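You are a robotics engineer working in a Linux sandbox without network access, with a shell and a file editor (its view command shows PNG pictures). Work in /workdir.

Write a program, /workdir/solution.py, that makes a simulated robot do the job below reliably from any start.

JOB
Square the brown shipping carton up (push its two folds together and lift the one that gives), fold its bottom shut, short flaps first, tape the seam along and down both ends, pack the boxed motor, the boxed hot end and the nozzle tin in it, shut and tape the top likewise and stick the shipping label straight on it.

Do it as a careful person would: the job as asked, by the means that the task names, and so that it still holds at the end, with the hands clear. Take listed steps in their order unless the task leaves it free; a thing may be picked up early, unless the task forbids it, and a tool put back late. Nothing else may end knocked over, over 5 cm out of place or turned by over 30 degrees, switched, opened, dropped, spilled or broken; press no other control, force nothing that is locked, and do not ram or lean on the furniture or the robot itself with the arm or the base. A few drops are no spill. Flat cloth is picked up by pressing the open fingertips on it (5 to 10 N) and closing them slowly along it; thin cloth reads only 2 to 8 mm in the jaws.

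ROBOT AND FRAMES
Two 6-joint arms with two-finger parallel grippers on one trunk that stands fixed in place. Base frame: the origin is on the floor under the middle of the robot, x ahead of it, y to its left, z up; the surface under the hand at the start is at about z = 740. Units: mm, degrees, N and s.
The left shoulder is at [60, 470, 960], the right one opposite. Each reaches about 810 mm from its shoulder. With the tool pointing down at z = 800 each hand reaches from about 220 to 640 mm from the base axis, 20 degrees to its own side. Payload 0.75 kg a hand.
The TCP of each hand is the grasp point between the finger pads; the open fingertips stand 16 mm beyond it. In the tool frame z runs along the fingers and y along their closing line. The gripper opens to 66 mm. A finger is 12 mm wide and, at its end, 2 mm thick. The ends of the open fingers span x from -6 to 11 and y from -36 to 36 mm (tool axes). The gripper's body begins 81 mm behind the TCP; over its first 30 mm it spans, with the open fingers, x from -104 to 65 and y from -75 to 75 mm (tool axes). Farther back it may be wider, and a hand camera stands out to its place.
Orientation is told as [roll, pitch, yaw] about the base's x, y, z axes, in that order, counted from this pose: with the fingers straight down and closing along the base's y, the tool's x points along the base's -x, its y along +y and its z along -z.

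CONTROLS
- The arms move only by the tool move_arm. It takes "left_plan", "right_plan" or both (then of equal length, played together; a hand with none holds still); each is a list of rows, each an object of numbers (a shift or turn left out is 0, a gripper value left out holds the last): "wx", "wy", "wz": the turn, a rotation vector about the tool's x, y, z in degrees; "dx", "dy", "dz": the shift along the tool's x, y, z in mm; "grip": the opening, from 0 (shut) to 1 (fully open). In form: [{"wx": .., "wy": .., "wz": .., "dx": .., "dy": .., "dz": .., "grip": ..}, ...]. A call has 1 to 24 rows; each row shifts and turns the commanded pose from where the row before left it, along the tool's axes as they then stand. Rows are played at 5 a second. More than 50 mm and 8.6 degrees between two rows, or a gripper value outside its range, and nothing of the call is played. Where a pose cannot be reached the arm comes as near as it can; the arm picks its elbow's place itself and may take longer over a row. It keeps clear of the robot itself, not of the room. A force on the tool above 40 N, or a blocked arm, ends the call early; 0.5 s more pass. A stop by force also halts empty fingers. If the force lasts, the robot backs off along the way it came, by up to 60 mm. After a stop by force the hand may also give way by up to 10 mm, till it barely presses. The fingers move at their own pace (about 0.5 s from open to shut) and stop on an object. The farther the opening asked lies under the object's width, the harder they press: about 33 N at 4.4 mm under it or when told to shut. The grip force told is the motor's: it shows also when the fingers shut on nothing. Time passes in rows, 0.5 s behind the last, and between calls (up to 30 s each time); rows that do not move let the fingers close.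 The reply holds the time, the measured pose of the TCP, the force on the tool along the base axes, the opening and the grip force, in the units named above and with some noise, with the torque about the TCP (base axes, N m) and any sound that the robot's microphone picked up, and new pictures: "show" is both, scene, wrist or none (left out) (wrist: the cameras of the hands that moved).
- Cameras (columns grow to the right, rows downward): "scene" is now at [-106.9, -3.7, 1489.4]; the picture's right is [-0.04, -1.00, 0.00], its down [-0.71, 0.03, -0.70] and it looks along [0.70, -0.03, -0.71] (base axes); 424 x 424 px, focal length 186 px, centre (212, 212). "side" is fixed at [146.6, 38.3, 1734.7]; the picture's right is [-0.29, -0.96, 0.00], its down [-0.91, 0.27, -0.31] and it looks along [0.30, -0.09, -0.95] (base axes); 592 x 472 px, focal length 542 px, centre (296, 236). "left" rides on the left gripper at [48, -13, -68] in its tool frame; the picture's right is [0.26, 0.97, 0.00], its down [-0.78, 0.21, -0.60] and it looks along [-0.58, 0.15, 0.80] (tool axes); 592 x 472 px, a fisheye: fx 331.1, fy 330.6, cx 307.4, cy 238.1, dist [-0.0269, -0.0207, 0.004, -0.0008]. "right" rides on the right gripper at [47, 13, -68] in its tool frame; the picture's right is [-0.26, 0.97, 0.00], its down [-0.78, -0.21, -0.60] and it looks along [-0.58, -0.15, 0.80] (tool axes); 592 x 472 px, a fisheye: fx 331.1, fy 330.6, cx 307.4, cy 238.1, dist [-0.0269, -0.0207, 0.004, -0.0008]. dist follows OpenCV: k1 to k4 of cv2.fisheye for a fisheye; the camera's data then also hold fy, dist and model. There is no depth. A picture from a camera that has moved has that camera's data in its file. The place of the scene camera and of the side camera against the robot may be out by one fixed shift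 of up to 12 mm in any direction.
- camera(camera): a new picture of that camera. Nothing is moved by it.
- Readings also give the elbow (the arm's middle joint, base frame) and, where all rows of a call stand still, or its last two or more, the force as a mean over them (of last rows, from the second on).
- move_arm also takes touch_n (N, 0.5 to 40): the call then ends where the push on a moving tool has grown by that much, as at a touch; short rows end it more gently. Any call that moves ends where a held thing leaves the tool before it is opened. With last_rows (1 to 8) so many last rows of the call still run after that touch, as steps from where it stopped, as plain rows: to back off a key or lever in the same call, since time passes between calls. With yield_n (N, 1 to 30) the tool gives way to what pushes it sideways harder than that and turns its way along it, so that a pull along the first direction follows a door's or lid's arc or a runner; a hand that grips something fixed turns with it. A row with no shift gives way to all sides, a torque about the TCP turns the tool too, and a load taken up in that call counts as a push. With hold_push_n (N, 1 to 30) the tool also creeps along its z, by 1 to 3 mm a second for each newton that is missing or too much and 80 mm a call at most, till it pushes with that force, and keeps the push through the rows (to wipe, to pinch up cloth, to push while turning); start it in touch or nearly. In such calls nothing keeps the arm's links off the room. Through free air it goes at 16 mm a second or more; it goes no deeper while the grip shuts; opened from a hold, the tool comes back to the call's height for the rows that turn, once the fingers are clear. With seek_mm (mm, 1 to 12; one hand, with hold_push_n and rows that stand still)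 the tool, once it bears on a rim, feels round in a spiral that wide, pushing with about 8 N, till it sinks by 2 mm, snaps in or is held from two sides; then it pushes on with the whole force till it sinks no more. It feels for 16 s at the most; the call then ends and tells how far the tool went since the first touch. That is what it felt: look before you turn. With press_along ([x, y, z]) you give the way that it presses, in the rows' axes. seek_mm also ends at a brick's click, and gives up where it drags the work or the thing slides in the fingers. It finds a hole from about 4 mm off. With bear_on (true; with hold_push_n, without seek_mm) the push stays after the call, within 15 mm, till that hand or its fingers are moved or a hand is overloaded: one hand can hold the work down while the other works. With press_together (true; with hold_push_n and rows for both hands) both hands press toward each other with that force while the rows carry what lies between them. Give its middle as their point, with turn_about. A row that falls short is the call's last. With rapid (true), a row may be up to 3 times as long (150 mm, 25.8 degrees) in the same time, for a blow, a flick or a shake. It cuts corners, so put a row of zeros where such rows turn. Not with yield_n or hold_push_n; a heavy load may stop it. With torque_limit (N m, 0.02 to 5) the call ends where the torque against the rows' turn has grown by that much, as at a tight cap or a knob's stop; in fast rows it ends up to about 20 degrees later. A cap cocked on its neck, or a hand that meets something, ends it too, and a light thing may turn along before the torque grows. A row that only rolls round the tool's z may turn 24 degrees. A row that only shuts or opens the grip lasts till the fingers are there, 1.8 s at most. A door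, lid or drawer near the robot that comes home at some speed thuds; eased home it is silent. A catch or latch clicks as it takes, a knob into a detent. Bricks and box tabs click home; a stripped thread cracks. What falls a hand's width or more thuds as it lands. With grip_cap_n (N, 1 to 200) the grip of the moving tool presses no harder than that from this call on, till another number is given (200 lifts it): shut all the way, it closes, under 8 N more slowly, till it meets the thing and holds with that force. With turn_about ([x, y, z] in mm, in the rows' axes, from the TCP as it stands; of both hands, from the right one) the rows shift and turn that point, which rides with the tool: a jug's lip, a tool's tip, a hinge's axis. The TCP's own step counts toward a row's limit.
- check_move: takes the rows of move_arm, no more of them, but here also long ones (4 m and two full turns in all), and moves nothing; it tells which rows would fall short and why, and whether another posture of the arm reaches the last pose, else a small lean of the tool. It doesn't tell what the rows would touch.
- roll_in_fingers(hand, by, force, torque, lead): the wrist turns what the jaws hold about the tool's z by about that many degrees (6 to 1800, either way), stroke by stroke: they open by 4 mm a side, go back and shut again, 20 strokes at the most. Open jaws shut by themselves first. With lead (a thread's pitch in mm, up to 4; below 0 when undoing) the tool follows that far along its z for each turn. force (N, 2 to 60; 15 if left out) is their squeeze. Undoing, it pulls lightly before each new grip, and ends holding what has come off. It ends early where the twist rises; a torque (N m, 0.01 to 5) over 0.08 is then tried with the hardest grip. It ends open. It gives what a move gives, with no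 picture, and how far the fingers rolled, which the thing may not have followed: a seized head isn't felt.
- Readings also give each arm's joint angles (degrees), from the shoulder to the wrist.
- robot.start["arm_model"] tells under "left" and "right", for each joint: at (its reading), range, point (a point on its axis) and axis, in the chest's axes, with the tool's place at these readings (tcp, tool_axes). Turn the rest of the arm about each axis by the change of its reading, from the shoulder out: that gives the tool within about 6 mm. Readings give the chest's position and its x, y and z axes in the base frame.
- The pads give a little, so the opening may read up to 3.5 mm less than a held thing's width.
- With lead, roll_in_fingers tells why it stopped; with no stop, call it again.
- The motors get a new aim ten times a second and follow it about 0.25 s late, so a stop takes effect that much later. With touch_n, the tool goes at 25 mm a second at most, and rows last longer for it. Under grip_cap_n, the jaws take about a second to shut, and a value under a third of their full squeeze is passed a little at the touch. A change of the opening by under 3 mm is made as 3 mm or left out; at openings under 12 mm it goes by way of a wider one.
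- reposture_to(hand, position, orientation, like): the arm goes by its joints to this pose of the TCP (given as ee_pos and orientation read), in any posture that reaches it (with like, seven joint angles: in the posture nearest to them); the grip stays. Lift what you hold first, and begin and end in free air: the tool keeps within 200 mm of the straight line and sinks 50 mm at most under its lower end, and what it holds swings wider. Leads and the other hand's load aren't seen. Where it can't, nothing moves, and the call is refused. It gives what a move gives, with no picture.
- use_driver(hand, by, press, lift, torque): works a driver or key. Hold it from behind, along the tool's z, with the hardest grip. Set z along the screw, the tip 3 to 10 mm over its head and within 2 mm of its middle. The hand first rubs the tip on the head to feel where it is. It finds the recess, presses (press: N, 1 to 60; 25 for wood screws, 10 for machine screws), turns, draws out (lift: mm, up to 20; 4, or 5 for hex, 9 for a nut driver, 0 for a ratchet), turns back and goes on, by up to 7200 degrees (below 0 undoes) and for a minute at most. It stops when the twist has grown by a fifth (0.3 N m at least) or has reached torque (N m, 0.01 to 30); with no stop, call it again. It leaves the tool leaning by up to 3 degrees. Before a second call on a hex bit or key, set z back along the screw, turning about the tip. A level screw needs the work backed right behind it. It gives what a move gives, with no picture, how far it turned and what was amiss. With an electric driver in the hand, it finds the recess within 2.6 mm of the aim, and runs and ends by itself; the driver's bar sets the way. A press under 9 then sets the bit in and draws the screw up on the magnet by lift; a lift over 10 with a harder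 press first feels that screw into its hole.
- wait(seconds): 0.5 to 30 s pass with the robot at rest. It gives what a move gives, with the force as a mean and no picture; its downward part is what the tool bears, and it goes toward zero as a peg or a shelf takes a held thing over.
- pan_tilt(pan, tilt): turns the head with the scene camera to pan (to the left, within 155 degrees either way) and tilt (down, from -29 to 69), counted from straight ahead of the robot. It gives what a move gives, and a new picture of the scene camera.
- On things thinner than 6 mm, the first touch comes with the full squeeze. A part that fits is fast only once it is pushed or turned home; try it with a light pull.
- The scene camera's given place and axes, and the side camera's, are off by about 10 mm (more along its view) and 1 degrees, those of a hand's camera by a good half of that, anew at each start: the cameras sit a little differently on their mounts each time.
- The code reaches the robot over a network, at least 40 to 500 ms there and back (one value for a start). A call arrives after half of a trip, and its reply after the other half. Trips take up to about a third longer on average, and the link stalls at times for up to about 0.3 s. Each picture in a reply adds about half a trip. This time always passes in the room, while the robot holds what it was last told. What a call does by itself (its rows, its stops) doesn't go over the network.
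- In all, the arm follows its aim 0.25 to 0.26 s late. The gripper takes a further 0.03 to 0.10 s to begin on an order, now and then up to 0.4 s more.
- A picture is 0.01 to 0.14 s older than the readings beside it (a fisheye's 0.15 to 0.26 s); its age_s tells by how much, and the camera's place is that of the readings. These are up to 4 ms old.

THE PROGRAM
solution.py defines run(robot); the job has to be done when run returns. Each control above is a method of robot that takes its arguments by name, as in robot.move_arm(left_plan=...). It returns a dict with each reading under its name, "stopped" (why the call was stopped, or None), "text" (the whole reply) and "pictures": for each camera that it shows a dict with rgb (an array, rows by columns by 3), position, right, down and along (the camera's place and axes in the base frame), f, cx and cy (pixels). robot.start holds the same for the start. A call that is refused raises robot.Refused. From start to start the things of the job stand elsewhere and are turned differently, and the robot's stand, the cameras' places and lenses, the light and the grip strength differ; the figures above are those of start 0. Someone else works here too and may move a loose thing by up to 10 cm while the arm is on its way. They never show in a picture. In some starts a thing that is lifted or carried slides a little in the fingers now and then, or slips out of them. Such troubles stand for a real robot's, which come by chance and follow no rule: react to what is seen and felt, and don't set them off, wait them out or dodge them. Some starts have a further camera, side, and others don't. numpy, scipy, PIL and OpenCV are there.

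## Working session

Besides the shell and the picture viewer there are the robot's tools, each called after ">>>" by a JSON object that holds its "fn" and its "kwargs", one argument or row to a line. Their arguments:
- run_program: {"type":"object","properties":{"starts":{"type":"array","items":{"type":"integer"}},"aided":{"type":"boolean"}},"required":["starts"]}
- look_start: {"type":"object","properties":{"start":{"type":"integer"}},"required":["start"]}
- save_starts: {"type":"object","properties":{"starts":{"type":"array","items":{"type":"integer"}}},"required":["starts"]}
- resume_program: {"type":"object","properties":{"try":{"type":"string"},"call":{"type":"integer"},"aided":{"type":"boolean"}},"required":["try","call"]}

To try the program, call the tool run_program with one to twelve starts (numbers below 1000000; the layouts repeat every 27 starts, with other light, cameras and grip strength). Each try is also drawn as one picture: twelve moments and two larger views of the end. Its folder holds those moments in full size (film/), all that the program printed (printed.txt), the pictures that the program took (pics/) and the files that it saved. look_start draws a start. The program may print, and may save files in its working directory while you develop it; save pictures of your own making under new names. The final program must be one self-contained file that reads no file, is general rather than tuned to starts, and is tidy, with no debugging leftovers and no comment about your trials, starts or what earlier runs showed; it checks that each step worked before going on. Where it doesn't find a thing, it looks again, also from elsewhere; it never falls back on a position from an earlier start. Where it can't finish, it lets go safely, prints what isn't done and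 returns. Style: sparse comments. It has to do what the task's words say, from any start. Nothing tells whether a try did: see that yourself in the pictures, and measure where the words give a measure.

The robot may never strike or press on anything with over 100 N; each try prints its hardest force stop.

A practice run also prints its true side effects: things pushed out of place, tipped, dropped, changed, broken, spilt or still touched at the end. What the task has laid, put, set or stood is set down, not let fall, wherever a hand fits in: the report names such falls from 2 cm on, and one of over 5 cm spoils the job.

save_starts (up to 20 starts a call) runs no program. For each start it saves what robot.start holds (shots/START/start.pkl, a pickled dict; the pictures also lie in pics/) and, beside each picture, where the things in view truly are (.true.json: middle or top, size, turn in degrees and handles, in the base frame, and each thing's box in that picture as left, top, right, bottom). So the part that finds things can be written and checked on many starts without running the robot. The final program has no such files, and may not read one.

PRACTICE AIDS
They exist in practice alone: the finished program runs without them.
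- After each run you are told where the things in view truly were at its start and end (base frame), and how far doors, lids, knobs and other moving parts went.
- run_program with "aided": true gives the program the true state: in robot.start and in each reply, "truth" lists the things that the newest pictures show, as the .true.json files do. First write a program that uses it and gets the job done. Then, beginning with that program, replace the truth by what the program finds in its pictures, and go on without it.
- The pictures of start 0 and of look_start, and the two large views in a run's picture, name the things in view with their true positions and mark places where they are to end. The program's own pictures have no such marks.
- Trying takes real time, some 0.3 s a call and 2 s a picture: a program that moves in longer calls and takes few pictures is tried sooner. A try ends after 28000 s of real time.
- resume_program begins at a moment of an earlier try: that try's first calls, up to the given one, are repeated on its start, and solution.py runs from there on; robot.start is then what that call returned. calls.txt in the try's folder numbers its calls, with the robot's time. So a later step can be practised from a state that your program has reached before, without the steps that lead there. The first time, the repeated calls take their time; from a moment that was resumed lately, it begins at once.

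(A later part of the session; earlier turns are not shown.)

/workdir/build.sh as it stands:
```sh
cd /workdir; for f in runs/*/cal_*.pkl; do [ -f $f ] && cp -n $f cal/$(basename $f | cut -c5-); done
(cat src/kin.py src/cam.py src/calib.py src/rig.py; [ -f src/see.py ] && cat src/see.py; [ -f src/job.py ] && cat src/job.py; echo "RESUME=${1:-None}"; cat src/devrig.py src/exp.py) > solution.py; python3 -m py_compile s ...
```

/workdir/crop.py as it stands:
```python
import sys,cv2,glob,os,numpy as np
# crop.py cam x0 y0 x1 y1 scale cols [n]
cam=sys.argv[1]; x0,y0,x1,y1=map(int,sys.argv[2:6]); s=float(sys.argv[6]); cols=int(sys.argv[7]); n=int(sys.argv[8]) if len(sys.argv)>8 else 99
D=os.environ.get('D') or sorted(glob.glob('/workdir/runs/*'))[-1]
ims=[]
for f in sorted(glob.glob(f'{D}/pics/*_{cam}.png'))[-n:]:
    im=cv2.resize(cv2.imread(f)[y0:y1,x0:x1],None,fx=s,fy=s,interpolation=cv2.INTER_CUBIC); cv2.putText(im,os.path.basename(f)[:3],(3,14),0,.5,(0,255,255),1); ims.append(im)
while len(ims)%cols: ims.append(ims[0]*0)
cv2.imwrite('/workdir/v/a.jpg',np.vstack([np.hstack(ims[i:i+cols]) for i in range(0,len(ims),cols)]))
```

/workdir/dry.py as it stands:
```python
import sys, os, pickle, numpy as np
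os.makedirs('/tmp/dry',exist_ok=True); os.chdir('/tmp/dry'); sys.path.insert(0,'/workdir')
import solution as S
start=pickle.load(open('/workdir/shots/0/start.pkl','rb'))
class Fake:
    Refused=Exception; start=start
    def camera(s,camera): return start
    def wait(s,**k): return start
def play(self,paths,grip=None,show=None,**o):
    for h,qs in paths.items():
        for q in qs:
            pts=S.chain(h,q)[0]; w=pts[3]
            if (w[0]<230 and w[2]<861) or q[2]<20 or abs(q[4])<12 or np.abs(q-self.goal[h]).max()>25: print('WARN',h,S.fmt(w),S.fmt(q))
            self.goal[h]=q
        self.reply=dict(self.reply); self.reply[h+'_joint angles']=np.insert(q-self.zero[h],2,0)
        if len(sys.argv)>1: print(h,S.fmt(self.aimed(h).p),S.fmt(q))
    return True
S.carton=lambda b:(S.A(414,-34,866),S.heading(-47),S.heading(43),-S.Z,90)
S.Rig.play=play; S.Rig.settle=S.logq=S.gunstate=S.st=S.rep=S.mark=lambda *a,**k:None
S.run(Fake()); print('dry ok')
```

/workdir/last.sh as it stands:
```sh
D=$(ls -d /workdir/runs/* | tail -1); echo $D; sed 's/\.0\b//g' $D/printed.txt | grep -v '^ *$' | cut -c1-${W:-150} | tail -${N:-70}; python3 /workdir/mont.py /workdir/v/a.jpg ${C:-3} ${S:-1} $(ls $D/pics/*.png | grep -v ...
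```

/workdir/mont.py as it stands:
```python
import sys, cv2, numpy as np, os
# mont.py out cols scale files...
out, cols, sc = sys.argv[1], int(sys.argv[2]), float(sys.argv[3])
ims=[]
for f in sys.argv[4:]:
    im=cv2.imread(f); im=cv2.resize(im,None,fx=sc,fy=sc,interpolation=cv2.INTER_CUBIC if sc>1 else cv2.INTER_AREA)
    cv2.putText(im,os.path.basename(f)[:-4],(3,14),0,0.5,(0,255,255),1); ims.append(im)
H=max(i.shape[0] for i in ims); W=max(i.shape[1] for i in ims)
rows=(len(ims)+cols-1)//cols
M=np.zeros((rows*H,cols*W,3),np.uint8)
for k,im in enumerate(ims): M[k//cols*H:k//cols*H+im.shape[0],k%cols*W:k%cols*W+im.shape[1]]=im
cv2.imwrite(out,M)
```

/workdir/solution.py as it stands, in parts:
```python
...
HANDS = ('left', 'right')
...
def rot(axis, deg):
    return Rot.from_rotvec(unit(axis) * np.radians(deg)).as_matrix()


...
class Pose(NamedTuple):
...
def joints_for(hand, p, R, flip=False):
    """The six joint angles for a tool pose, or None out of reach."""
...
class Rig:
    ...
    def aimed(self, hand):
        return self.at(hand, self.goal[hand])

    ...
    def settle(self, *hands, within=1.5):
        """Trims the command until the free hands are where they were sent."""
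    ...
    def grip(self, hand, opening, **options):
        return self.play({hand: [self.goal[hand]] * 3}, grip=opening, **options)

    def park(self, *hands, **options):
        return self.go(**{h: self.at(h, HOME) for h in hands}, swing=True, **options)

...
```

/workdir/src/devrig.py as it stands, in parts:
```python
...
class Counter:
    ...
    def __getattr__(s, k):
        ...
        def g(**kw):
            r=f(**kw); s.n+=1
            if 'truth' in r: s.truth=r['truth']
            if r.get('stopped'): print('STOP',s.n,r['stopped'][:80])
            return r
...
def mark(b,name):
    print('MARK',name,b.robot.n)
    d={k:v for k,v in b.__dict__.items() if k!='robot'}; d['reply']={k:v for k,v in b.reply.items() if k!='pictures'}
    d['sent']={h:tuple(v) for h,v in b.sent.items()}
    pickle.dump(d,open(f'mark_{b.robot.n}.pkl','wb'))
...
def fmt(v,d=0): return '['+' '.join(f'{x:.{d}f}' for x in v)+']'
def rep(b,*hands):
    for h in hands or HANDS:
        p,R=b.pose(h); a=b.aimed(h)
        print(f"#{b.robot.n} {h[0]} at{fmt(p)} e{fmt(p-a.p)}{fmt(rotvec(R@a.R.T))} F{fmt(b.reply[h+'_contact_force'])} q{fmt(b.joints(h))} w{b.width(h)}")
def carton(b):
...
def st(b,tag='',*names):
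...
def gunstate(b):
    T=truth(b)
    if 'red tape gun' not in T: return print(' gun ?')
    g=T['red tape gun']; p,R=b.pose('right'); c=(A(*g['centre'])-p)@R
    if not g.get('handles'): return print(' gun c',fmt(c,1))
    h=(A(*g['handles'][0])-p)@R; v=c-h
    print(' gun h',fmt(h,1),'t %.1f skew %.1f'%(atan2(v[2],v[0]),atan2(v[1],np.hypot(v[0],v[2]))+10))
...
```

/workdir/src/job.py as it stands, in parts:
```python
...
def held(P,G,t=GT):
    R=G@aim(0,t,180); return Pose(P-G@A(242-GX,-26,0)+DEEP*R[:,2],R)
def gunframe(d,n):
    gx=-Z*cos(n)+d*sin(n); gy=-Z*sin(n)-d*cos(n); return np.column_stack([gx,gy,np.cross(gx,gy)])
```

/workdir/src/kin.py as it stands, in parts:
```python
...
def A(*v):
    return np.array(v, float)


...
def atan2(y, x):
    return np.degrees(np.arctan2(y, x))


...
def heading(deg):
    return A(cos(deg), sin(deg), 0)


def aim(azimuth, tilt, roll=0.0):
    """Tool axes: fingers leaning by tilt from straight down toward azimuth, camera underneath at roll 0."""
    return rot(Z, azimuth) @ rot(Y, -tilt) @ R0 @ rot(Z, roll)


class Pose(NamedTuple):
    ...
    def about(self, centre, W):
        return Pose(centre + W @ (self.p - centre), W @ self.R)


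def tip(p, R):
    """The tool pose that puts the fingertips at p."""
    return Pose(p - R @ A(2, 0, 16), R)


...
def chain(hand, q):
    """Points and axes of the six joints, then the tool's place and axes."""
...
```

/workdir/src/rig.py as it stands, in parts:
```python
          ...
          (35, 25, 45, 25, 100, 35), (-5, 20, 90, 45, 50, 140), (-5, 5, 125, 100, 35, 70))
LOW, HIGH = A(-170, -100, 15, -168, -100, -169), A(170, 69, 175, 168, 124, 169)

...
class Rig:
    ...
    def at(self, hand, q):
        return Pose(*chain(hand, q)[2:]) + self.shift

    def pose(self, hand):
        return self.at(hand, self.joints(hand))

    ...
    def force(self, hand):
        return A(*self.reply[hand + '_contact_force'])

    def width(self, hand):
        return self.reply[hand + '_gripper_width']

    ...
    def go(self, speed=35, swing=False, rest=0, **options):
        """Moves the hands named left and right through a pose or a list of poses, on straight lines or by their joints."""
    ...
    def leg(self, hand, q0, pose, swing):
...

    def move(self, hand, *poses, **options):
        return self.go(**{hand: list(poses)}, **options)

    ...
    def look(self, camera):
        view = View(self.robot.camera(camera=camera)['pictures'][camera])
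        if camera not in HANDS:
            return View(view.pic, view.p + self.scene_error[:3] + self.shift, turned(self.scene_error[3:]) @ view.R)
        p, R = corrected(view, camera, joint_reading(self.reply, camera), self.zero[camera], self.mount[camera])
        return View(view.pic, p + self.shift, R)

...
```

View /workdir/v/a.jpg

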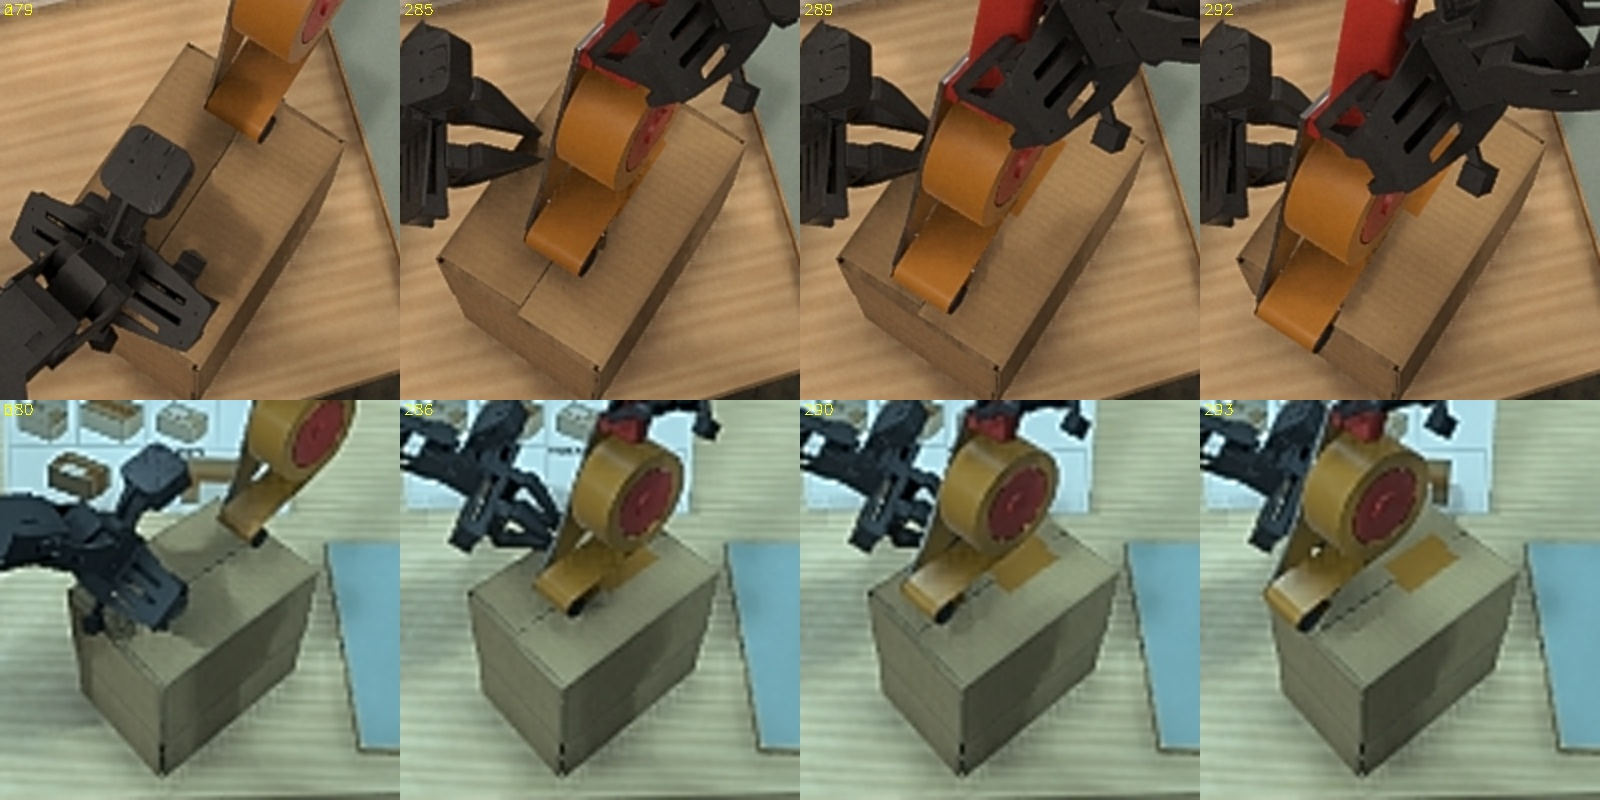

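```bash
cd /workdir; python3 - <<'E'
s=open('src/rig.py').read()
s=s.replace("LOW, HIGH =","STIFF = A(48, 265, 227, 85, 60, 7.2)\nLOW, HIGH =")
s=s.replace("    def move(self, hand","""    def pressing(self, hand, pose, force, point=None):
        \"\"\"The pose to command so that the soft arm, held at pose, pushes with force.\"\"\"
        q = self.leg(hand, self.goal[hand], pose, True)(1)
        points, axes = chain(hand, q)[:2]
        torque = (axes * np.cross((pose.p if point is None else point) - points, force)).sum(1) / 1000
        return self.at(hand, q + np.degrees(torque / STIFF))

    def move(self, hand""")
open('src/rig.py','w').write(s)
E
cat > src/exp.py <<'E'
def exp(b):
    c,l,w,h,a=carton(b); az=atan2(l[1],l[0]); l=heading(az); w=np.cross(Z,l); c[2]=919.5; d=-l
    def g(s,z,n,fs=0,fz=0,y=4): P=c+s*d+z*Z+y*w; return b.pressing('right',held(P,gunframe(d,n),49),fs*d-fz*Z,P)
    k=held(A(0,0,0),np.eye(3),49); roller=-k.p@k.R
    def to(*a,pic=0):
        b.go(right=[g(*x) for x in a],speed=10); p,R=b.pose('right'); print(a[-1],fmt(np.array([d,w,Z])@(p+R@roller-c),1),fmt(b.force('right')),b.width('right'))
        if pic: b.look('side'); b.look('scene'); st(b)
    to((95,30,0),(95,12.5,0,0,10)); to((65,12.5,0,0,10)); to((65,25,0),(35,25,0),(35,12.5,0,0,10)); to((35,25,0),(-40,25,0,0,0,22),(-40,12.5,0,0,10,22),(-20,12.5,0,0,10,22))
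    to((-20,35,0),(-130,35,20),pic=1)
    to((100,30,0),(150,20,-15),(150,-10,-35))
    for f in (0,3,5.5): to((126,-10,-42,-f))
    to((126,-55,-42,-5.5)); gunstate(b); st(b)
    to((126,-55,-42),(155,-55,-20),(150,40,0),(-130,40,20),pic=1)
E
sh build.sh "('065_start0',235)"; sed -i 's/S.A(414,-34,866),S.heading(-47),S.heading(43)/S.A(413,-38,866),S.heading(-49),S.heading(41)/' dry.py; python3 dry.py | grep -v '^('
```

```text
Traceback (most recent call last):
  File "/workdir/dry.py", line 20, in <module>
    S.run(Fake()); print('dry ok')
    ~~~~~^^^^^^^^
  File "/workdir/solution.py", line 553, in run
    try: exp(b)
         ~~~^^^
  File "/workdir/solution.py", line 564, in exp
    to((100,30,0),(150,20,-15),(150,-10,-35))
    ~~^^^^^^^^^^^^^^^^^^^^^^^^^^^^^^^^^^^^^^^
  File "/workdir/solution.py", line 560, in to
    b.go(right=[g(*x) for x in a],speed=10); p,R=b.pose('right'); print(a[-1],fmt(np.array([d,w,Z])@(p+R@roller-c),1),fmt(b.force('right')),b.width('right'))
                ~^^^^
  File "/workdir/solution.py", line 557, in g
    def g(s,z,n,fs=0,fz=0,y=4): P=c+s*d+z*Z+y*w; return b.pressing('right',held(P,gunframe(d,n),49),fs*d-fz*Z,P)
                                                        ~~~~~~~~~~^^^^^^^^^^^^^^^^^^^^^^^^^^^^^^^^^^^^^^^^^^^^^^
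  File "/workdir/solution.py", line 399, in pressing
    q = self.leg(hand, self.goal[hand], pose, True)(1)
        ~~~~~~~~^^^^^^^^^^^^^^^^^^^^^^^^^^^^^^^^^^^
  File "/workdir/solution.py", line 391, in leg
    q1 = reach(pose)
  File "/workdir/solution.py", line 387, in reach
    raise Trouble(f'the {hand} hand cannot reach {target.p.round()}')
solution.Trouble: the right hand cannot reach [ 309.  100. 1125.]
```

```bash
cd /workdir && cat > src/exp.py <<'E'
def exp(b):
    c,l,w,h,a=carton(b); az=atan2(l[1],l[0]); l=heading(az); w=np.cross(Z,l); c[2]=919.5; d=-l; t=49
    def g(s,z,n,fs=0,fz=0,y=4): P=c+s*d+z*Z+y*w; return b.pressing('right',held(P,gunframe(d,n),t),fs*d-fz*Z,P)
    def to(*a,pic=0):
        k=held(A(0,0,0),np.eye(3),t); roller=-k.p@k.R
        b.go(right=[g(*x) for x in a],speed=10); p,R=b.pose('right'); print(a[-1],fmt(np.array([d,w,Z])@(p+R@roller-c),1),fmt(b.force('right')),b.width('right'))
        if pic: b.look('side'); b.look('scene'); st(b)
    to((95,30,0),(95,12.5,0,0,16)); t=25; to((95,12.5,0,0,16)); gunstate(b)
    to((65,12.5,0,0,10)); to((65,25,0),(35,25,0),(35,12.5,0,0,10)); to((35,25,0),(-40,25,0,0,0,22),(-40,12.5,0,0,10,22),(-20,12.5,0,0,10,22))
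    to((-20,35,0),(-130,35,20),pic=1); gunstate(b)
    to((100,30,0),(150,20,-15),(150,-10,-35))
    for f in (0,3,5.5): to((126,-10,-55,-f))
    to((126,-55,-55,-5.5)); gunstate(b); st(b)
    to((126,-55,-55),(155,-55,-20),(150,40,0),(-130,40,20),pic=1)
E
sh build.sh "('065_start0',235)"; python3 dry.py | grep -v '^('
```

```text
dry ok
```

>>> {"fn": "resume_program", "kwargs": {
  "try": "065_start0",
  "call": 235,
  "aided": true
}}

```text
start 0: the program ran to its end; ended at 542 s after 18 calls; force stops 1, the hardest at 40 N; side effects: ct gun is still touched; picture: runs/066_start0/film.png
truly, at the start (base frame, mm): brown shipping carton middle [442.0, 99.0, 742.0], turned -83.0 degrees; boxed motor middle [524.0, 314.0, 775.0], turned -95.0 degrees; brown shipping carton inside top [398.0, 94.0, 818.0], turned -83.0 degrees; boxed hot end middle [433.0, 330.0, 769.0], turned -104.0 degrees; nozzle tin middle [344.0, 342.0, 766.0], turned -100.0 degrees; shipping label middle [396.0, -428.0, 829.0], turned -93.0 degrees; brown shipping carton back bottom flap middle [373.0, -61.0, 751.0], turned to 0.0 degrees (shut 90.0, open 0.0); brown shipping carton back wall middle [461.0, -50.0, 751.0], turned to 178.0 degrees (shut 90.0, open 0.0); brown shipping carton front bottom flap middle [354.0, 88.0, 742.0], turned to 0.0 degrees (shut 90.0, open 0.0); brown shipping carton left bottom flap middle [354.0, 123.0, 748.0], turned to 0.0 degrees (shut 90.0, open 0.0); brown shipping carton back top flap middle [550.0, -38.0, 751.0], turned to 0.0 degrees (shut 90.0, open 0.0); red tape gun middle [466.0, -283.0, 783.0], turned -1.0 degrees; order board middle [435.0, 330.0, 747.0], turned -100.0 degrees; brown shipping carton left wall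 middle [438.0, 134.0, 748.0], turned to 2.0 degrees (shut 90.0, open 0.0); brown shipping carton front top flap middle [531.0, 110.0, 742.0], turned to 0.0 degrees (shut 90.0, open 0.0); brown shipping carton left top flap middle [522.0, 145.0, 748.0], turned to 0.0 degrees (shut 90.0, open 0.0)
truly, at the end (base frame, mm): brown shipping carton middle [354.0, -86.0, 866.0], turned -49.0 degrees; boxed motor middle [524.0, 314.0, 775.0], turned -95.0 degrees; brown shipping carton inside top [412.0, -35.0, 911.0], turned -49.0 degrees; boxed hot end middle [433.0, 330.0, 769.0], turned -104.0 degrees; nozzle tin middle [344.0, 342.0, 766.0], turned -100.0 degrees; shipping label middle [396.0, -428.0, 829.0], turned -93.0 degrees; brown shipping carton back bottom flap middle [446.0, -15.0, 917.0], turned to 90.3 degrees (shut 90.0, open 0.0); brown shipping carton back wall middle [475.0, 10.0, 866.0], turned to 92.6 degrees (shut 90.0, open 0.0); red tape gun middle [280.0, 128.0, 951.0], turned -53.0 degrees; brown shipping carton right bottom flap middle [464.0, -93.0, 913.0], turned to 90.0 degrees (shut 90.0, open 0.0); brown shipping carton left bottom flap middle [365.0, 17.0, 913.0], turned to 90.0 degrees (shut 90.0, open 0.0); brown shipping carton front bottom flap middle [383.0, -61.0, 917.0], turned to 90.2 degrees (shut 90.0, open 0.0); brown shipping carton left wall middle [341.0, 47.0, 866.0], turned to 87.4 degrees (shut 90.0, open 0.0); brown shipping carton left top flap middle [341.0, 47.0, 782.0], turned to -0.7 degrees (shut 90.0, open 0.0); brown shipping carton front top flap middle [355.0, -85.0, 778.0], turned to 1.2 degrees (shut 90.0, open 0.0); order board middle [435.0, 330.0, 747.0], turned -100.0 degrees
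truly, parts that move: brown shipping carton back bottom flap turns from 90 (shut) to 0 (open) degrees: 0 at the start, 0 to 90.3 on the way, 90.3 at the end; brown shipping carton back wall turns from 90 (shut) to 0 (open) degrees: 178 at the start, 92.6 to 178 on the way, 92.6 at the end; brown shipping carton front bottom flap turns from 90 (shut) to 0 (open) degrees: 0 at the start, 0 to 90.3 on the way, 90.2 at the end; brown shipping carton left bottom flap turns from 90 (shut) to 0 (open) degrees: 0 at the start, 0 to 90.3 on the way, 90 at the end; brown shipping carton back top flap turns from 90 (shut) to 0 (open) degrees: 0 at the start, 0 to 0 on the way, 0 at the end; brown shipping carton left wall turns from 90 (shut) to 0 (open) degrees: 2 at the start, 2 to 87.4 on the way, 87.4 at the end; brown shipping carton front top flap turns from 90 (shut) to 0 (open) degrees: 0 at the start, 0 to 3.8 on the way, 1.2 at the end; brown shipping carton left top flap turns from 90 (shut) to 0 (open) degrees: 0 at the start, -0.7 to 0 on the way, -0.7 at the end
(95, 12.5, 0, 0, 16) [84.7 0.5 12.6] [5 6 20] 22.0
(95, 12.5, 0, 0, 16) [87.3 -5.7 4.9] [3 7 10] 22.0
 gun h [-46.6 -7.1 -23.2] t 21.2 skew 1.1
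(65, 12.5, 0, 0, 10) [66.8 -4.1 3.6] [5 10 2] 22.0
(35, 12.5, 0, 0, 10) [29.3 -1.6 4.5] [3 5 9] 22.0
(-20, 12.5, 0, 0, 10, 22) [-28.3 14.3 5.4] [-4 -7 1] 21.8
(-130, 35, 20) [-135.0 1.0 36.9] [-10 -3 -7] 21.8
 T  bb=90 fb=90 lb=90 rb=90 a=87 c[415 -37 866] l-49/-0 hz-1.00
 gun h [-44.6 -6.3 -29.0] t 22.2 skew 0.9
(150, -10, -35) [155.8 4.4 -5.7] [-2 -18 -8] 21.8
(126, -10, -55, 0) [131.6 4.8 -6.4] [-1 -21 -6] 21.8
(126, -10, -55, -3) [121.2 6.6 -4.4] [-1 6 -1] 21.8
(126, -10, -55, -5.5) [112.8 6.9 -5.6] [-3 8 -1] 22.6
(126, -55, -55, -5.5) [109.2 7.4 -46.0] [-4 6 0] 22.9
 gun h [-41.0 -9.1 -21.0] t 22.9 skew 5.7
 T  bb=90 fb=90 lb=90 rb=90 a=87 c[414 -38 866] l-49/-0 hz-1.00
STOP 251 stopped in row 9 (right hand): the force on the tool passed its limit at 40 N (t
(-130, 40, 20) [129.4 -0.7 -89.1] [-0 -16 -5] 22.9
 T  bb=90 fb=90 lb=90 rb=90 a=87 c[414 -38 866] l-49/-0 hz-1.00
MARK end 253
```

```bash
cd /workdir; python3 crop.py scene 170 170 270 270 5 4 2; cp v/a.jpg v/b.jpg; python3 crop.py side 200 120 400 320 2.5 4 2; python3 mont.py v/a.jpg 1 1 v/a.jpg v/b.jpg
```

```text
(no output)
```

View /workdir/v/a.jpg

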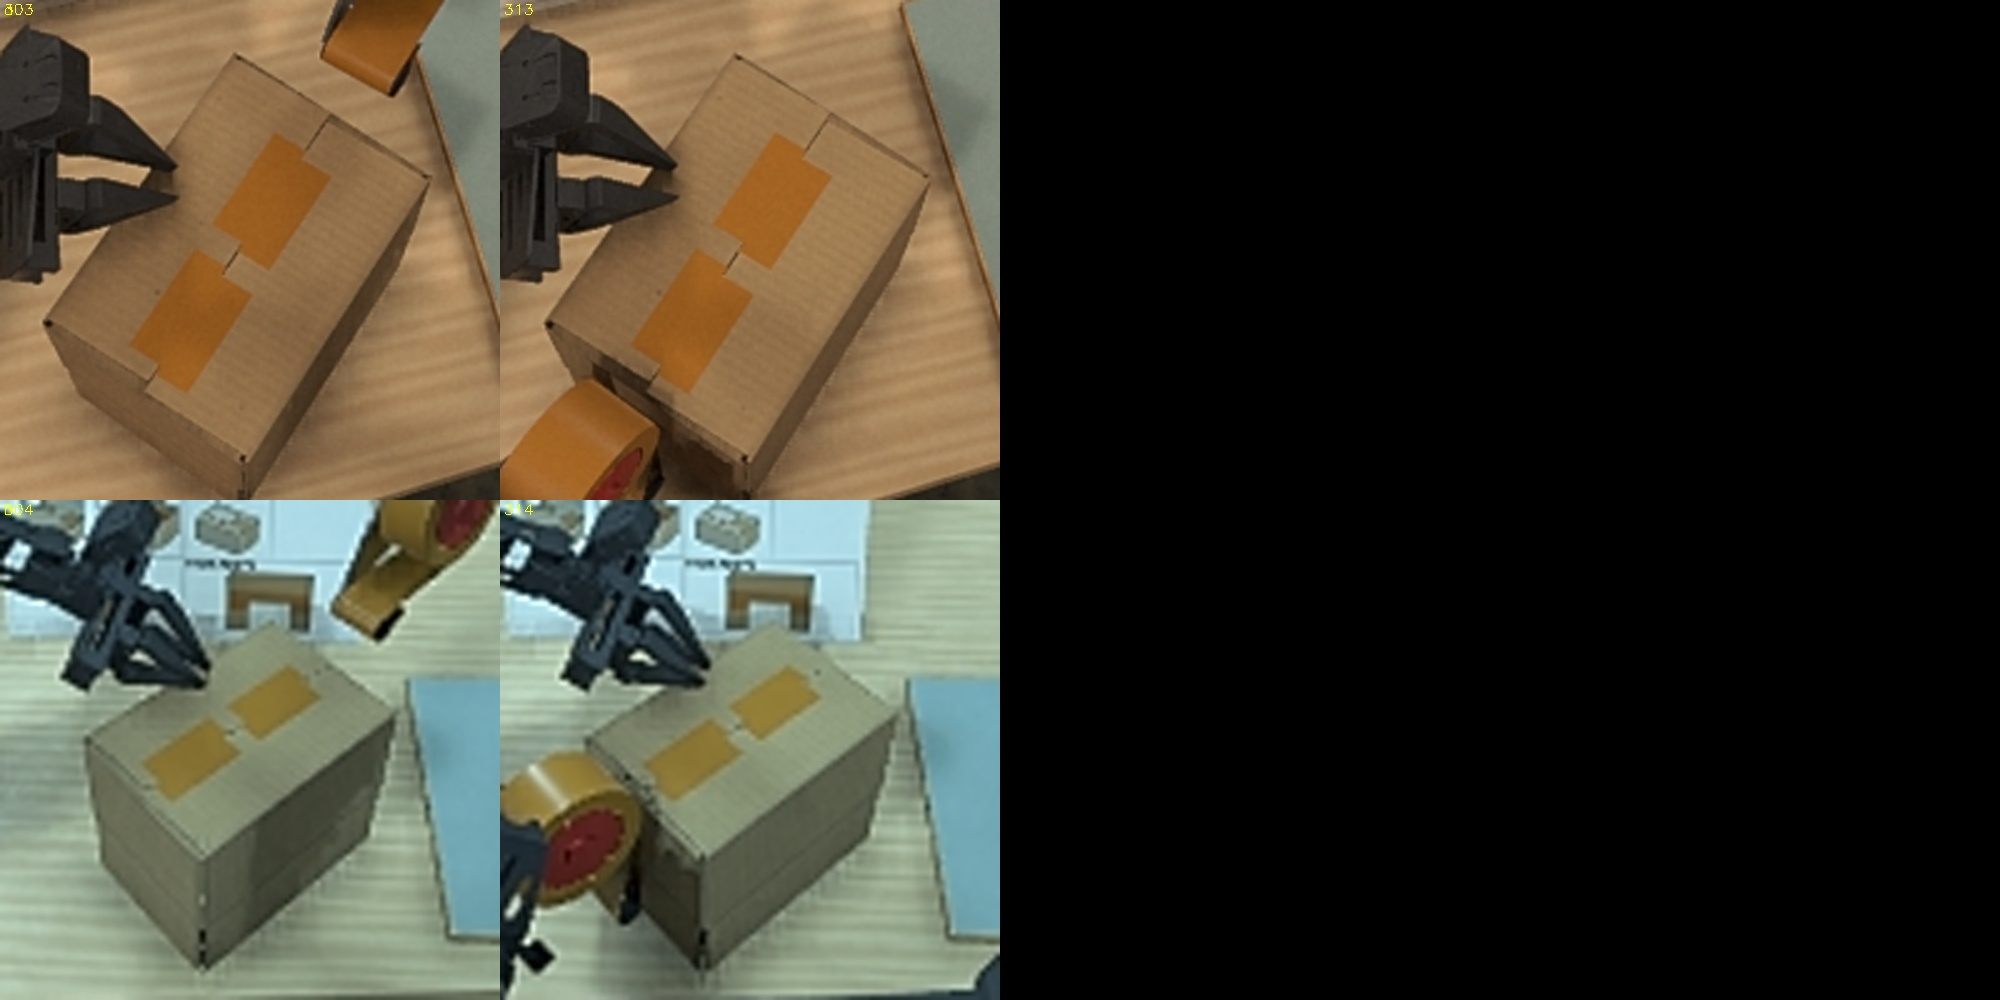

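```bash
cd /workdir; cat > src/exp.py <<'E'
def exp(b):
    c,l,w,h,a=carton(b); az=atan2(l[1],l[0]); l=heading(az); w=np.cross(Z,l); c[2]=919.5; d=-l; t=22
    def g(s,z,n,y=4): return held(c+s*d+z*Z+y*w,gunframe(d,n),t)
    rep(b,'right')
    b.go(right=[g(160,-70,-50),g(160,-50,-10)]); b.look('side'); b.go(right=[g(160,-40,0,-110),g(100,20,0,-150),g(-230,20,0,-170)]); b.go(left=b.pose('left')+60*Z,grip=1); b.look('side')
    b.go(left=tip(c+175*d,aim(az,35)),swing=True); b.look('left')
    b.look('scene'); st(b)
E
sh build.sh "('066_start0',253)"; python3 dry.py 1| grep -v '^('
```

```text
right [315 98 1061] [77 24 79 -72 39 74]
WARN right [221 -326 1210] [42 -27 125 -4 13 4]
WARN right [241 -352 1210] [33 -27 125 29 15 -31]
right [461 -335 1129] [3 -17 118 68 38 -79]
left [466 8 996] [34 39 60 59 67 -88]
left [293 100 934] [61 2 120 -16 25 24]
dry ok
```

>>> {"fn": "resume_program", "kwargs": {
  "try": "066_start0",
  "call": 253,
  "aided": true
}}

```text
start 0: the program ran to its end; ended at 550 s after 8 calls; force stops 3, the hardest at 54 N; side effects: ct gun is still touched; picture: runs/067_start0/film.png
truly, at the start (base frame, mm): brown shipping carton middle [442.0, 99.0, 742.0], turned -83.0 degrees; boxed motor middle [524.0, 314.0, 775.0], turned -95.0 degrees; brown shipping carton inside top [398.0, 94.0, 818.0], turned -83.0 degrees; boxed hot end middle [433.0, 330.0, 769.0], turned -104.0 degrees; nozzle tin middle [344.0, 342.0, 766.0], turned -100.0 degrees; shipping label middle [396.0, -428.0, 829.0], turned -93.0 degrees; brown shipping carton back bottom flap middle [373.0, -61.0, 751.0], turned to 0.0 degrees (shut 90.0, open 0.0); brown shipping carton back wall middle [461.0, -50.0, 751.0], turned to 178.0 degrees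 (shut 90.0, open 0.0); brown shipping carton front bottom flap middle [354.0, 88.0, 742.0], turned to 0.0 degrees (shut 90.0, open 0.0); brown shipping carton left bottom flap middle [354.0, 123.0, 748.0], turned to 0.0 degrees (shut 90.0, open 0.0); brown shipping carton back top flap middle [550.0, -38.0, 751.0], turned to 0.0 degrees (shut 90.0, open 0.0); red tape gun middle [466.0, -283.0, 783.0], turned -1.0 degrees; order board middle [435.0, 330.0, 747.0], turned -100.0 degrees; brown shipping carton left wall middle [438.0, 134.0, 748.0], turned to 2.0 degrees (shut 90.0, open 0.0); brown shipping carton front top flap middle [531.0, 110.0, 742.0], turned to 0.0 degrees (shut 90.0, open 0.0); brown shipping carton left top flap middle [522.0, 145.0, 748.0], turned to 0.0 degrees (shut 90.0, open 0.0)
truly, at the end (base frame, mm): brown shipping carton middle [355.0, -86.0, 866.0], turned -49.0 degrees; boxed motor middle [524.0, 314.0, 775.0], turned -95.0 degrees; brown shipping carton inside top [413.0, -36.0, 911.0], turned -49.0 degrees; boxed hot end middle [433.0, 330.0, 769.0], turned -104.0 degrees; nozzle tin middle [344.0, 342.0, 766.0], turned -100.0 degrees; shipping label middle [396.0, -428.0, 829.0], turned -93.0 degrees; red tape gun middle [260.0, 132.0, 899.0], turned -58.0 degrees; brown shipping carton left bottom flap middle [366.0, 16.0, 913.0], turned to 90.0 degrees (shut 90.0, open 0.0); brown shipping carton left wall middle [342.0, 46.0, 866.0], turned to 87.4 degrees (shut 90.0, open 0.0); brown shipping carton front bottom flap middle [384.0, -61.0, 917.0], turned to 90.2 degrees (shut 90.0, open 0.0); brown shipping carton back bottom flap middle [447.0, -16.0, 917.0], turned to 90.3 degrees (shut 90.0, open 0.0); brown shipping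 carton left top flap middle [342.0, 47.0, 782.0], turned to -0.1 degrees (shut 90.0, open 0.0); brown shipping carton back wall middle [475.0, 9.0, 866.0], turned to 92.6 degrees (shut 90.0, open 0.0); brown shipping carton right bottom flap middle [465.0, -93.0, 913.0], turned to 90.0 degrees (shut 90.0, open 0.0); brown shipping carton front top flap middle [356.0, -86.0, 778.0], turned to 1.2 degrees (shut 90.0, open 0.0); order board middle [435.0, 330.0, 747.0], turned -100.0 degrees
truly, parts that move: brown shipping carton back bottom flap turns from 90 (shut) to 0 (open) degrees: 0 at the start, 0 to 90.3 on the way, 90.3 at the end; brown shipping carton back wall turns from 90 (shut) to 0 (open) degrees: 178 at the start, 92.6 to 178 on the way, 92.6 at the end; brown shipping carton front bottom flap turns from 90 (shut) to 0 (open) degrees: 0 at the start, 0 to 90.3 on the way, 90.2 at the end; brown shipping carton left bottom flap turns from 90 (shut) to 0 (open) degrees: 0 at the start, 0 to 90.3 on the way, 90 at the end; brown shipping carton back top flap turns from 90 (shut) to 0 (open) degrees: 0 at the start, 0 to 1.4 on the way, 1.4 at the end; brown shipping carton left wall turns from 90 (shut) to 0 (open) degrees: 2 at the start, 2 to 87.4 on the way, 87.4 at the end; brown shipping carton front top flap turns from 90 (shut) to 0 (open) degrees: 0 at the start, 0 to 1.2 on the way, 1.2 at the end; brown shipping carton left top flap turns from 90 (shut) to 0 (open) degrees: 0 at the start, -0.7 to 0 on the way, -0.1 at the end
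#253 r at[254 168 968] e[0 0 0][0 0 0] F[-0 -16 -5] q[89 54 47 -76 66 40] w22.9
STOP 254 stopped in row 5 (right hand): the force on the tool passed its limit at 40 N (t
STOP 256 stopped in row 3 (right hand): the force on the tool passed its limit at 54 N (t
 T  bb=90 fb=90 lb=90 rb=90 a=87 c[415 -38 866] l-49/-0 hz-1.00
MARK end 261
```

```bash
cd /workdir && python3 crop.py side 200 120 400 330 2.25 2 2; python3 - <<'E'
import cv2,glob,numpy as np
a=cv2.imread('v/a.jpg'); b=cv2.imread(sorted(glob.glob('runs/067*/pics/*left.png'))[-1])
cv2.imwrite('v/a.jpg',np.hstack([a[:472],b[::-1,::-1]]))
E
```

```text
(no output)
```

View /workdir/v/a.jpg

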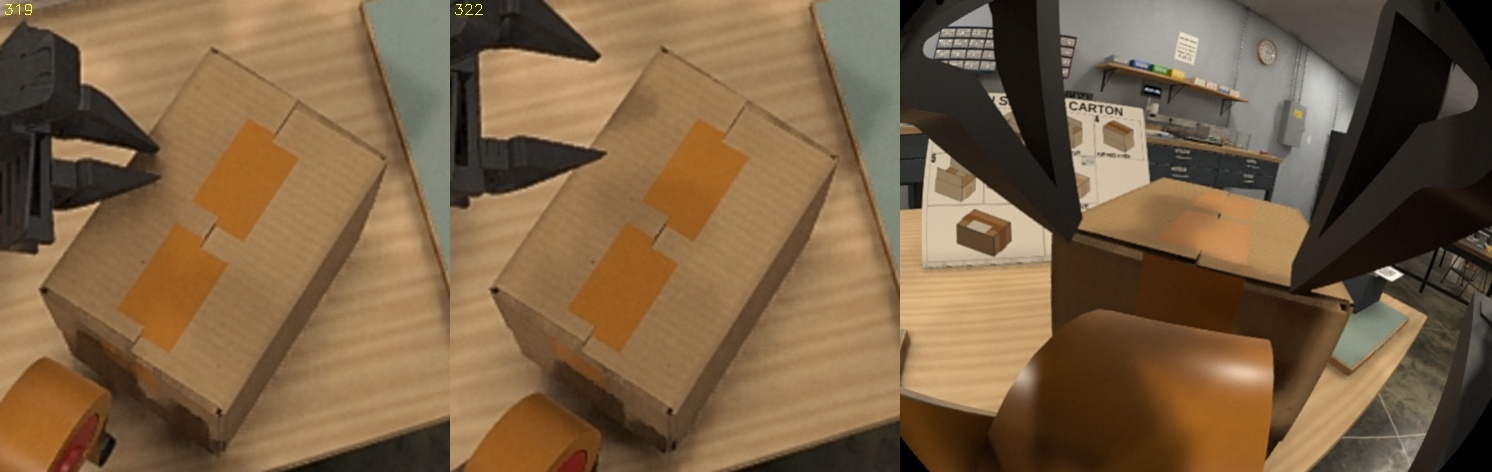

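```bash
cd /workdir && grep -E '^ *(250|251|254|256)\b' runs/067_start0/calls.txt | cut -c1-500; python3 - <<'E'
import pickle
d=pickle.load(open('runs/066_start0/mark_253.pkl','rb')); print(d['reply']['text'][:900])
D,F=pickle.load(open('runs/023_start0/data.pkl','rb')); print(len(F),F[0])
E
```

```text
250 539.4 s move_arm
251 541.8 s move_arm
254 543.5 s move_arm
256 544.6 s move_arm
clock: 541.7
left_ee_pos: [469.7, 0.6, 933.8]
left_orientation: [0.0, -57.6, -99.4]
left_contact_force: [-6.0, 3.3, -0.2]
left_ft_torque: [0.0, -0.15, 0.17]
left_gripper_width: 20.0
left_grip_force: 0.0
left_joint angles: [34.7, 43.0, 0.0, 66.0, 63.0, 58.9, -94.0]
left_elbow: [264.0, 329.1, 1138.9]
right_ee_pos: [277.0, 153.8, 956.7]
right_orientation: [-67.1, -27.7, 95.2]
right_contact_force: [-0.5, -15.9, -4.7]
right_ft_torque: [0.24, 0.16, 0.23]
right_gripper_width: 22.9
right_grip_force: 32.8
right_joint angles: [86.3, 54.3, 0.0, 47.4, -72.8, 67.4, 34.4]
right_elbow: [78.0, -192.0, 1087.0]
right joints allow a turn about the tool's z of: [140.0, -200.0]
chest position: [0.0, -0.1, 960.1]
chest axes: [[1.0, 0.0, 0.0], [0.0, 1.0, 0.0], [0.0, 0.0, 1.0]]
head pan, tilt: [-2.1, 45.2]
stops so far: 3, the hardest at 40 N
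stopped in row 9 (right hand): the force on the tool passed its limit
164 ('left', array([ 3.00173779e+01,  3.57395185e+00,  8.32770246e+01, -8.44701044e-02,
        9.40051078e+01,  2.99090532e+01]), array([ 15., -25., 115.,   0.,  80.,  10.]), array([ 15.2, -24.1, 115.1,   0. ,  80.3,  10.3]), array([ 6.3, -1.9,  3.5]), 2)
```

```bash
cd /workdir
sed -i "s/r\['stopped'\]\[:80\]/r['stopped'][:200]/" src/devrig.py
cat > src/exp.py <<'E'
def exp(b):
    G=rot(Z,-1); take=held(A(372,-298,783)+G@A(242,-26,0),G)
    b.go(right=b.aimed('right')+A(130,-150,0))
    b.go(right=take+280*Z,swing=True,speed=25); b.go(right=take+50*Z); b.settle('right'); b.look('scene'); gunstate(b)
    b.go(right=take+1*Z,speed=8); rep(b,'right'); st(b,'','red tape gun'); b.grip('right',.7); b.go(right=take+150*Z,left=b.pose('left')+100*Z); b.park(*HANDS); b.look('scene'); st(b,'','red tape gun')
    mark(b,'free')
    L=A(396,-428,829); u=heading(-3); v=np.cross(Z,u)
    k=Pose(L-48*u-30*v,aim(52,80,90)); back=k-70*k.R[:,2]
    b.go(right=back+100*Z,swing=True,grip=.35); b.go(right=back); b.settle('right'); rep(b,'right'); b.look('right'); b.look('side')
E
sh build.sh "('063_start0',233)"; python3 dry.py 1| grep -v '^('; python3 - <<'E'
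from solution import *
L=A(396,-428,829); u=heading(-3); v=np.cross(Z,u)
for az,t,r in ((52,80,90),(52,80,-90),(75,80,90),(75,80,-90),(-3,40,90),(-3,55,90),(-3,55,-90),(-3,65,90),(-40,70,90)):
    k=Pose(L-48*u-30*v*(az>0),aim(az,t,r)); print(az,t,r,fmt(k.p-200*k.R[:,2]),joints_for('right',*k))
print([(j['range']) for j in pickle.load(open('shots/0/start.pkl','rb'))['arm_model']['right']['joints']])
E
```

```text
right [406 -209 1164] [36 -10 89 4 60 -6]
right [428 -299 1054] [36 -12 113 -33 48 -127]
right [428 -299 824] [36 15 134 -99 24 -50]
right [428 -299 775] [36 25 133 -118 27 -30]
right [428 -299 775] [36 25 133 -118 27 -30]
left [466 8 1035] [34 38 54 57 70 -82]
right [428 -299 924] [36 -1 129 -57 29 -97]
left [313 402 1055] [15 -25 115 0 80 10]
right [313 -402 1055] [15 -25 115 0 80 10]
right [304 -510 941] [-58 7 146 68 90 -65]
right [304 -510 841] [-58 33 144 70 81 -87]
dry ok
52 80 90 [225 -611 864] [-40.33  37.07 145.1   88.06  79.92 -92.21]
52 80 -90 [225 -611 864] [-40.33  37.07 145.1   88.06  79.92  87.79]
75 80 90 [296 -646 864] [-36.67  38.53 129.88  66.86  84.43 -79.19]
75 80 -90 [296 -646 864] [-36.67  38.53 129.88  66.86  84.43 100.81]
-3 40 90 [220 -419 982] [  17.77   -0.57  158.79 -140.24   20.88 -111.66]
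-3 55 90 [184 -417 944] [  23.05   11.1   165.21 -152.71   51.7   -92.07]
-3 55 -90 [184 -417 944] [  23.05   11.1   165.21 -152.71   51.7    87.93]
-3 65 90 [167 -416 914] [  26.7    24.78  166.69 -152.31   75.08  -84.14]
-40 70 90 [204 -305 897] [ 48.85  28.2  147.01 -89.4   69.98 -95.1 ]Traceback (most recent call last):
  File "<stdin>", line 5, in <module>
KeyError: 'joints'
```

>>> {"fn": "resume_program", "kwargs": {
  "try": "063_start0",
  "call": 233,
  "aided": true
}}

```text
start 0: the program ran to its end; ended at 522 s after 20 calls; force stops 0; side effects: none; picture: runs/068_start0/film.png
truly, at the start (base frame, mm): brown shipping carton middle [442.0, 99.0, 742.0], turned -83.0 degrees; boxed motor middle [524.0, 314.0, 775.0], turned -95.0 degrees; brown shipping carton inside top [398.0, 94.0, 818.0], turned -83.0 degrees; boxed hot end middle [433.0, 330.0, 769.0], turned -104.0 degrees; nozzle tin middle [344.0, 342.0, 766.0], turned -100.0 degrees; shipping label middle [396.0, -428.0, 829.0], turned -93.0 degrees; brown shipping carton back bottom flap middle [373.0, -61.0, 751.0], turned to 0.0 degrees (shut 90.0, open 0.0); brown shipping carton back wall middle [461.0, -50.0, 751.0], turned to 178.0 degrees (shut 90.0, open 0.0); brown shipping carton front bottom flap middle [354.0, 88.0, 742.0], turned to 0.0 degrees (shut 90.0, open 0.0); brown shipping carton left bottom flap middle [354.0, 123.0, 748.0], turned to 0.0 degrees (shut 90.0, open 0.0); brown shipping carton back top flap middle [550.0, -38.0, 751.0], turned to 0.0 degrees (shut 90.0, open 0.0); red tape gun middle [466.0, -283.0, 783.0], turned -1.0 degrees; order board middle [435.0, 330.0, 747.0], turned -100.0 degrees; brown shipping carton left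 wall middle [438.0, 134.0, 748.0], turned to 2.0 degrees (shut 90.0, open 0.0); brown shipping carton front top flap middle [531.0, 110.0, 742.0], turned to 0.0 degrees (shut 90.0, open 0.0); brown shipping carton left top flap middle [522.0, 145.0, 748.0], turned to 0.0 degrees (shut 90.0, open 0.0)
truly, at the end (base frame, mm): brown shipping carton middle [354.0, -86.0, 866.0], turned -49.0 degrees; boxed motor middle [524.0, 314.0, 775.0], turned -95.0 degrees; brown shipping carton inside top [412.0, -36.0, 911.0], turned -49.0 degrees; boxed hot end middle [433.0, 330.0, 769.0], turned -104.0 degrees; nozzle tin middle [344.0, 342.0, 766.0], turned -100.0 degrees; shipping label middle [396.0, -428.0, 829.0], turned -93.0 degrees; label feeder middle [422.0, -429.0, 791.0], turned -93.0 degrees; packing tool board middle [464.0, -364.0, 747.0], turned -93.0 degrees; red tape gun middle [473.0, -284.0, 783.0], turned -2.0 degrees; order board middle [435.0, 330.0, 747.0], turned -100.0 degrees; brown shipping carton left wall middle [341.0, 47.0, 866.0], turned to 87.4 degrees (shut 90.0, open 0.0); brown shipping carton left bottom flap middle [365.0, 17.0, 913.0], turned to 90.0 degrees (shut 90.0, open 0.0); grey work t-shirt middle [522.0, 633.0, 784.0], its own corners (two of the hem, then the upper outer ends) [[428.0, 625.0, 743.0], [532.0, 651.0, 742.0], [441.0, 504.0, 752.0], [453.0, 692.0, 741.0]], the middle of its top edge [632.0, 601.0, 745.0], 12% lying open; brown shipping carton right wall middle [487.0, -123.0, 866.0], turned to 87.4 degrees (shut 90.0, open 0.0); brown shipping carton front top flap middle [355.0, -85.0, 778.0], turned to 1.9 degrees (shut 90.0, open 0.0); brown shipping carton right top flap middle [487.0, -123.0, 782.0],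 turned to 0.7 degrees (shut 90.0, open 0.0)
truly, parts that move: brown shipping carton back bottom flap turns from 90 (shut) to 0 (open) degrees: 0 at the start, 0 to 90.3 on the way, 90.3 at the end; brown shipping carton back wall turns from 90 (shut) to 0 (open) degrees: 178 at the start, 92.5 to 178 on the way, 92.6 at the end; brown shipping carton front bottom flap turns from 90 (shut) to 0 (open) degrees: 0 at the start, 0 to 90.3 on the way, 90.3 at the end; brown shipping carton left bottom flap turns from 90 (shut) to 0 (open) degrees: 0 at the start, 0 to 90 on the way, 90 at the end; brown shipping carton back top flap turns from 90 (shut) to 0 (open) degrees: 0 at the start, 0 to 0.5 on the way, 0.5 at the end; brown shipping carton left wall turns from 90 (shut) to 0 (open) degrees: 2 at the start, 2 to 87.5 on the way, 87.4 at the end; brown shipping carton front top flap turns from 90 (shut) to 0 (open) degrees: 0 at the start, 0 to 1.9 on the way, 1.9 at the end; brown shipping carton left top flap turns from 90 (shut) to 0 (open) degrees: 0 at the start, -0.7 to 0 on the way, -0.7 at the end
 gun h [-22.9 3.3 -43.6] t 50.0 skew 1.3
#241 r at[428 -294 776] e[-0 5 1][0 -0 1] F[-4 -2 3] q[37 25 133 -119 27 -29] w22.0
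 T  bb=90 fb=90 lb=90 rb=90 a=87 c[414 -38 866] l-49/-0 hz-1.00 | pe gun [473 -284 784] y-2.0 t1
 T  fb=90 lb=90 rb=90 a=87 c[414 -38 866] l-49/-0 hz-1.00 | pe gun [473 -284 783] y-2.0 t0
MARK free 246
#251 r at[304 -510 841] e[-0 0 -0][0 0 -0] F[2 -2 -7] q[-58 32 144 70 81 -86] w22.9
MARK end 253
```

```bash
cd /workdir && N=0 C=2 P=2 sh last.sh
```

```text
/workdir/runs/068_start0
```

View /workdir/v/a.jpg

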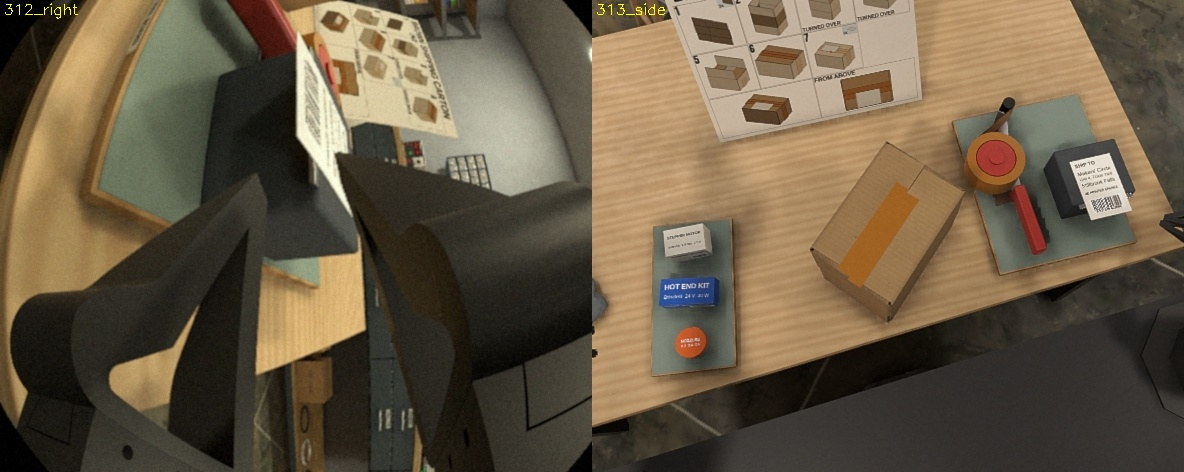

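```bash
cd /workdir && cat > src/exp.py <<'E'
def exp(b):
    N='shipping label'
    c,l,w,h,a=carton(b); az=atan2(l[1],l[0]); l=heading(az); w=np.cross(Z,l); c[2]=919.5
    L=A(396,-428,829); u=heading(-3); v=np.cross(Z,u)
    k=Pose(L-53*u-30*v+1*Z,aim(52,80,90))
    b.go(right=k,speed=10); b.settle('right'); rep(b,'right'); st(b,'',N); b.grip('right',0); rep(b,'right'); st(b,'',N); b.look('right')
    b.go(right=k-15*u+5*Z,speed=5); rep(b,'right'); st(b,'',N)
    b.go(right=k-25*u+50*Z,speed=8); rep(b,'right'); st(b,'',N); b.look('right'); b.look('side')
    mark(b,'label')
    put=k.about(L,rot(Z,az+3))+(c-30*w-L)
    b.go(right=[k+170*Z,put+60*Z],swing=True,speed=25); b.settle('right'); st(b,'',N); b.look('right')
    mark(b,'over')
    for z in (30,20,10): b.go(right=put+z*Z,speed=5); rep(b,'right'); st(b,z,N)
    b.look('right'); b.look('side')
E
sh build.sh "('068_start0',253)"; python3 dry.py 1
```

```text
right [341 -455 830] [-41 35 146 87 80 -92]
right [341 -455 830] [-41 35 146 87 80 -92]
right [327 -454 835] [-44 34 149 85 80 -93]
right [317 -454 880] [-46 21 153 81 81 -84]
right [333 -37 981] [79 25 102 -92 71 -143]
right [333 -37 951] [79 29 103 -94 71 -138]
right [333 -37 941] [79 30 104 -94 71 -137]
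right [333 -37 931] [79 32 104 -95 71 -135]
dry ok
```

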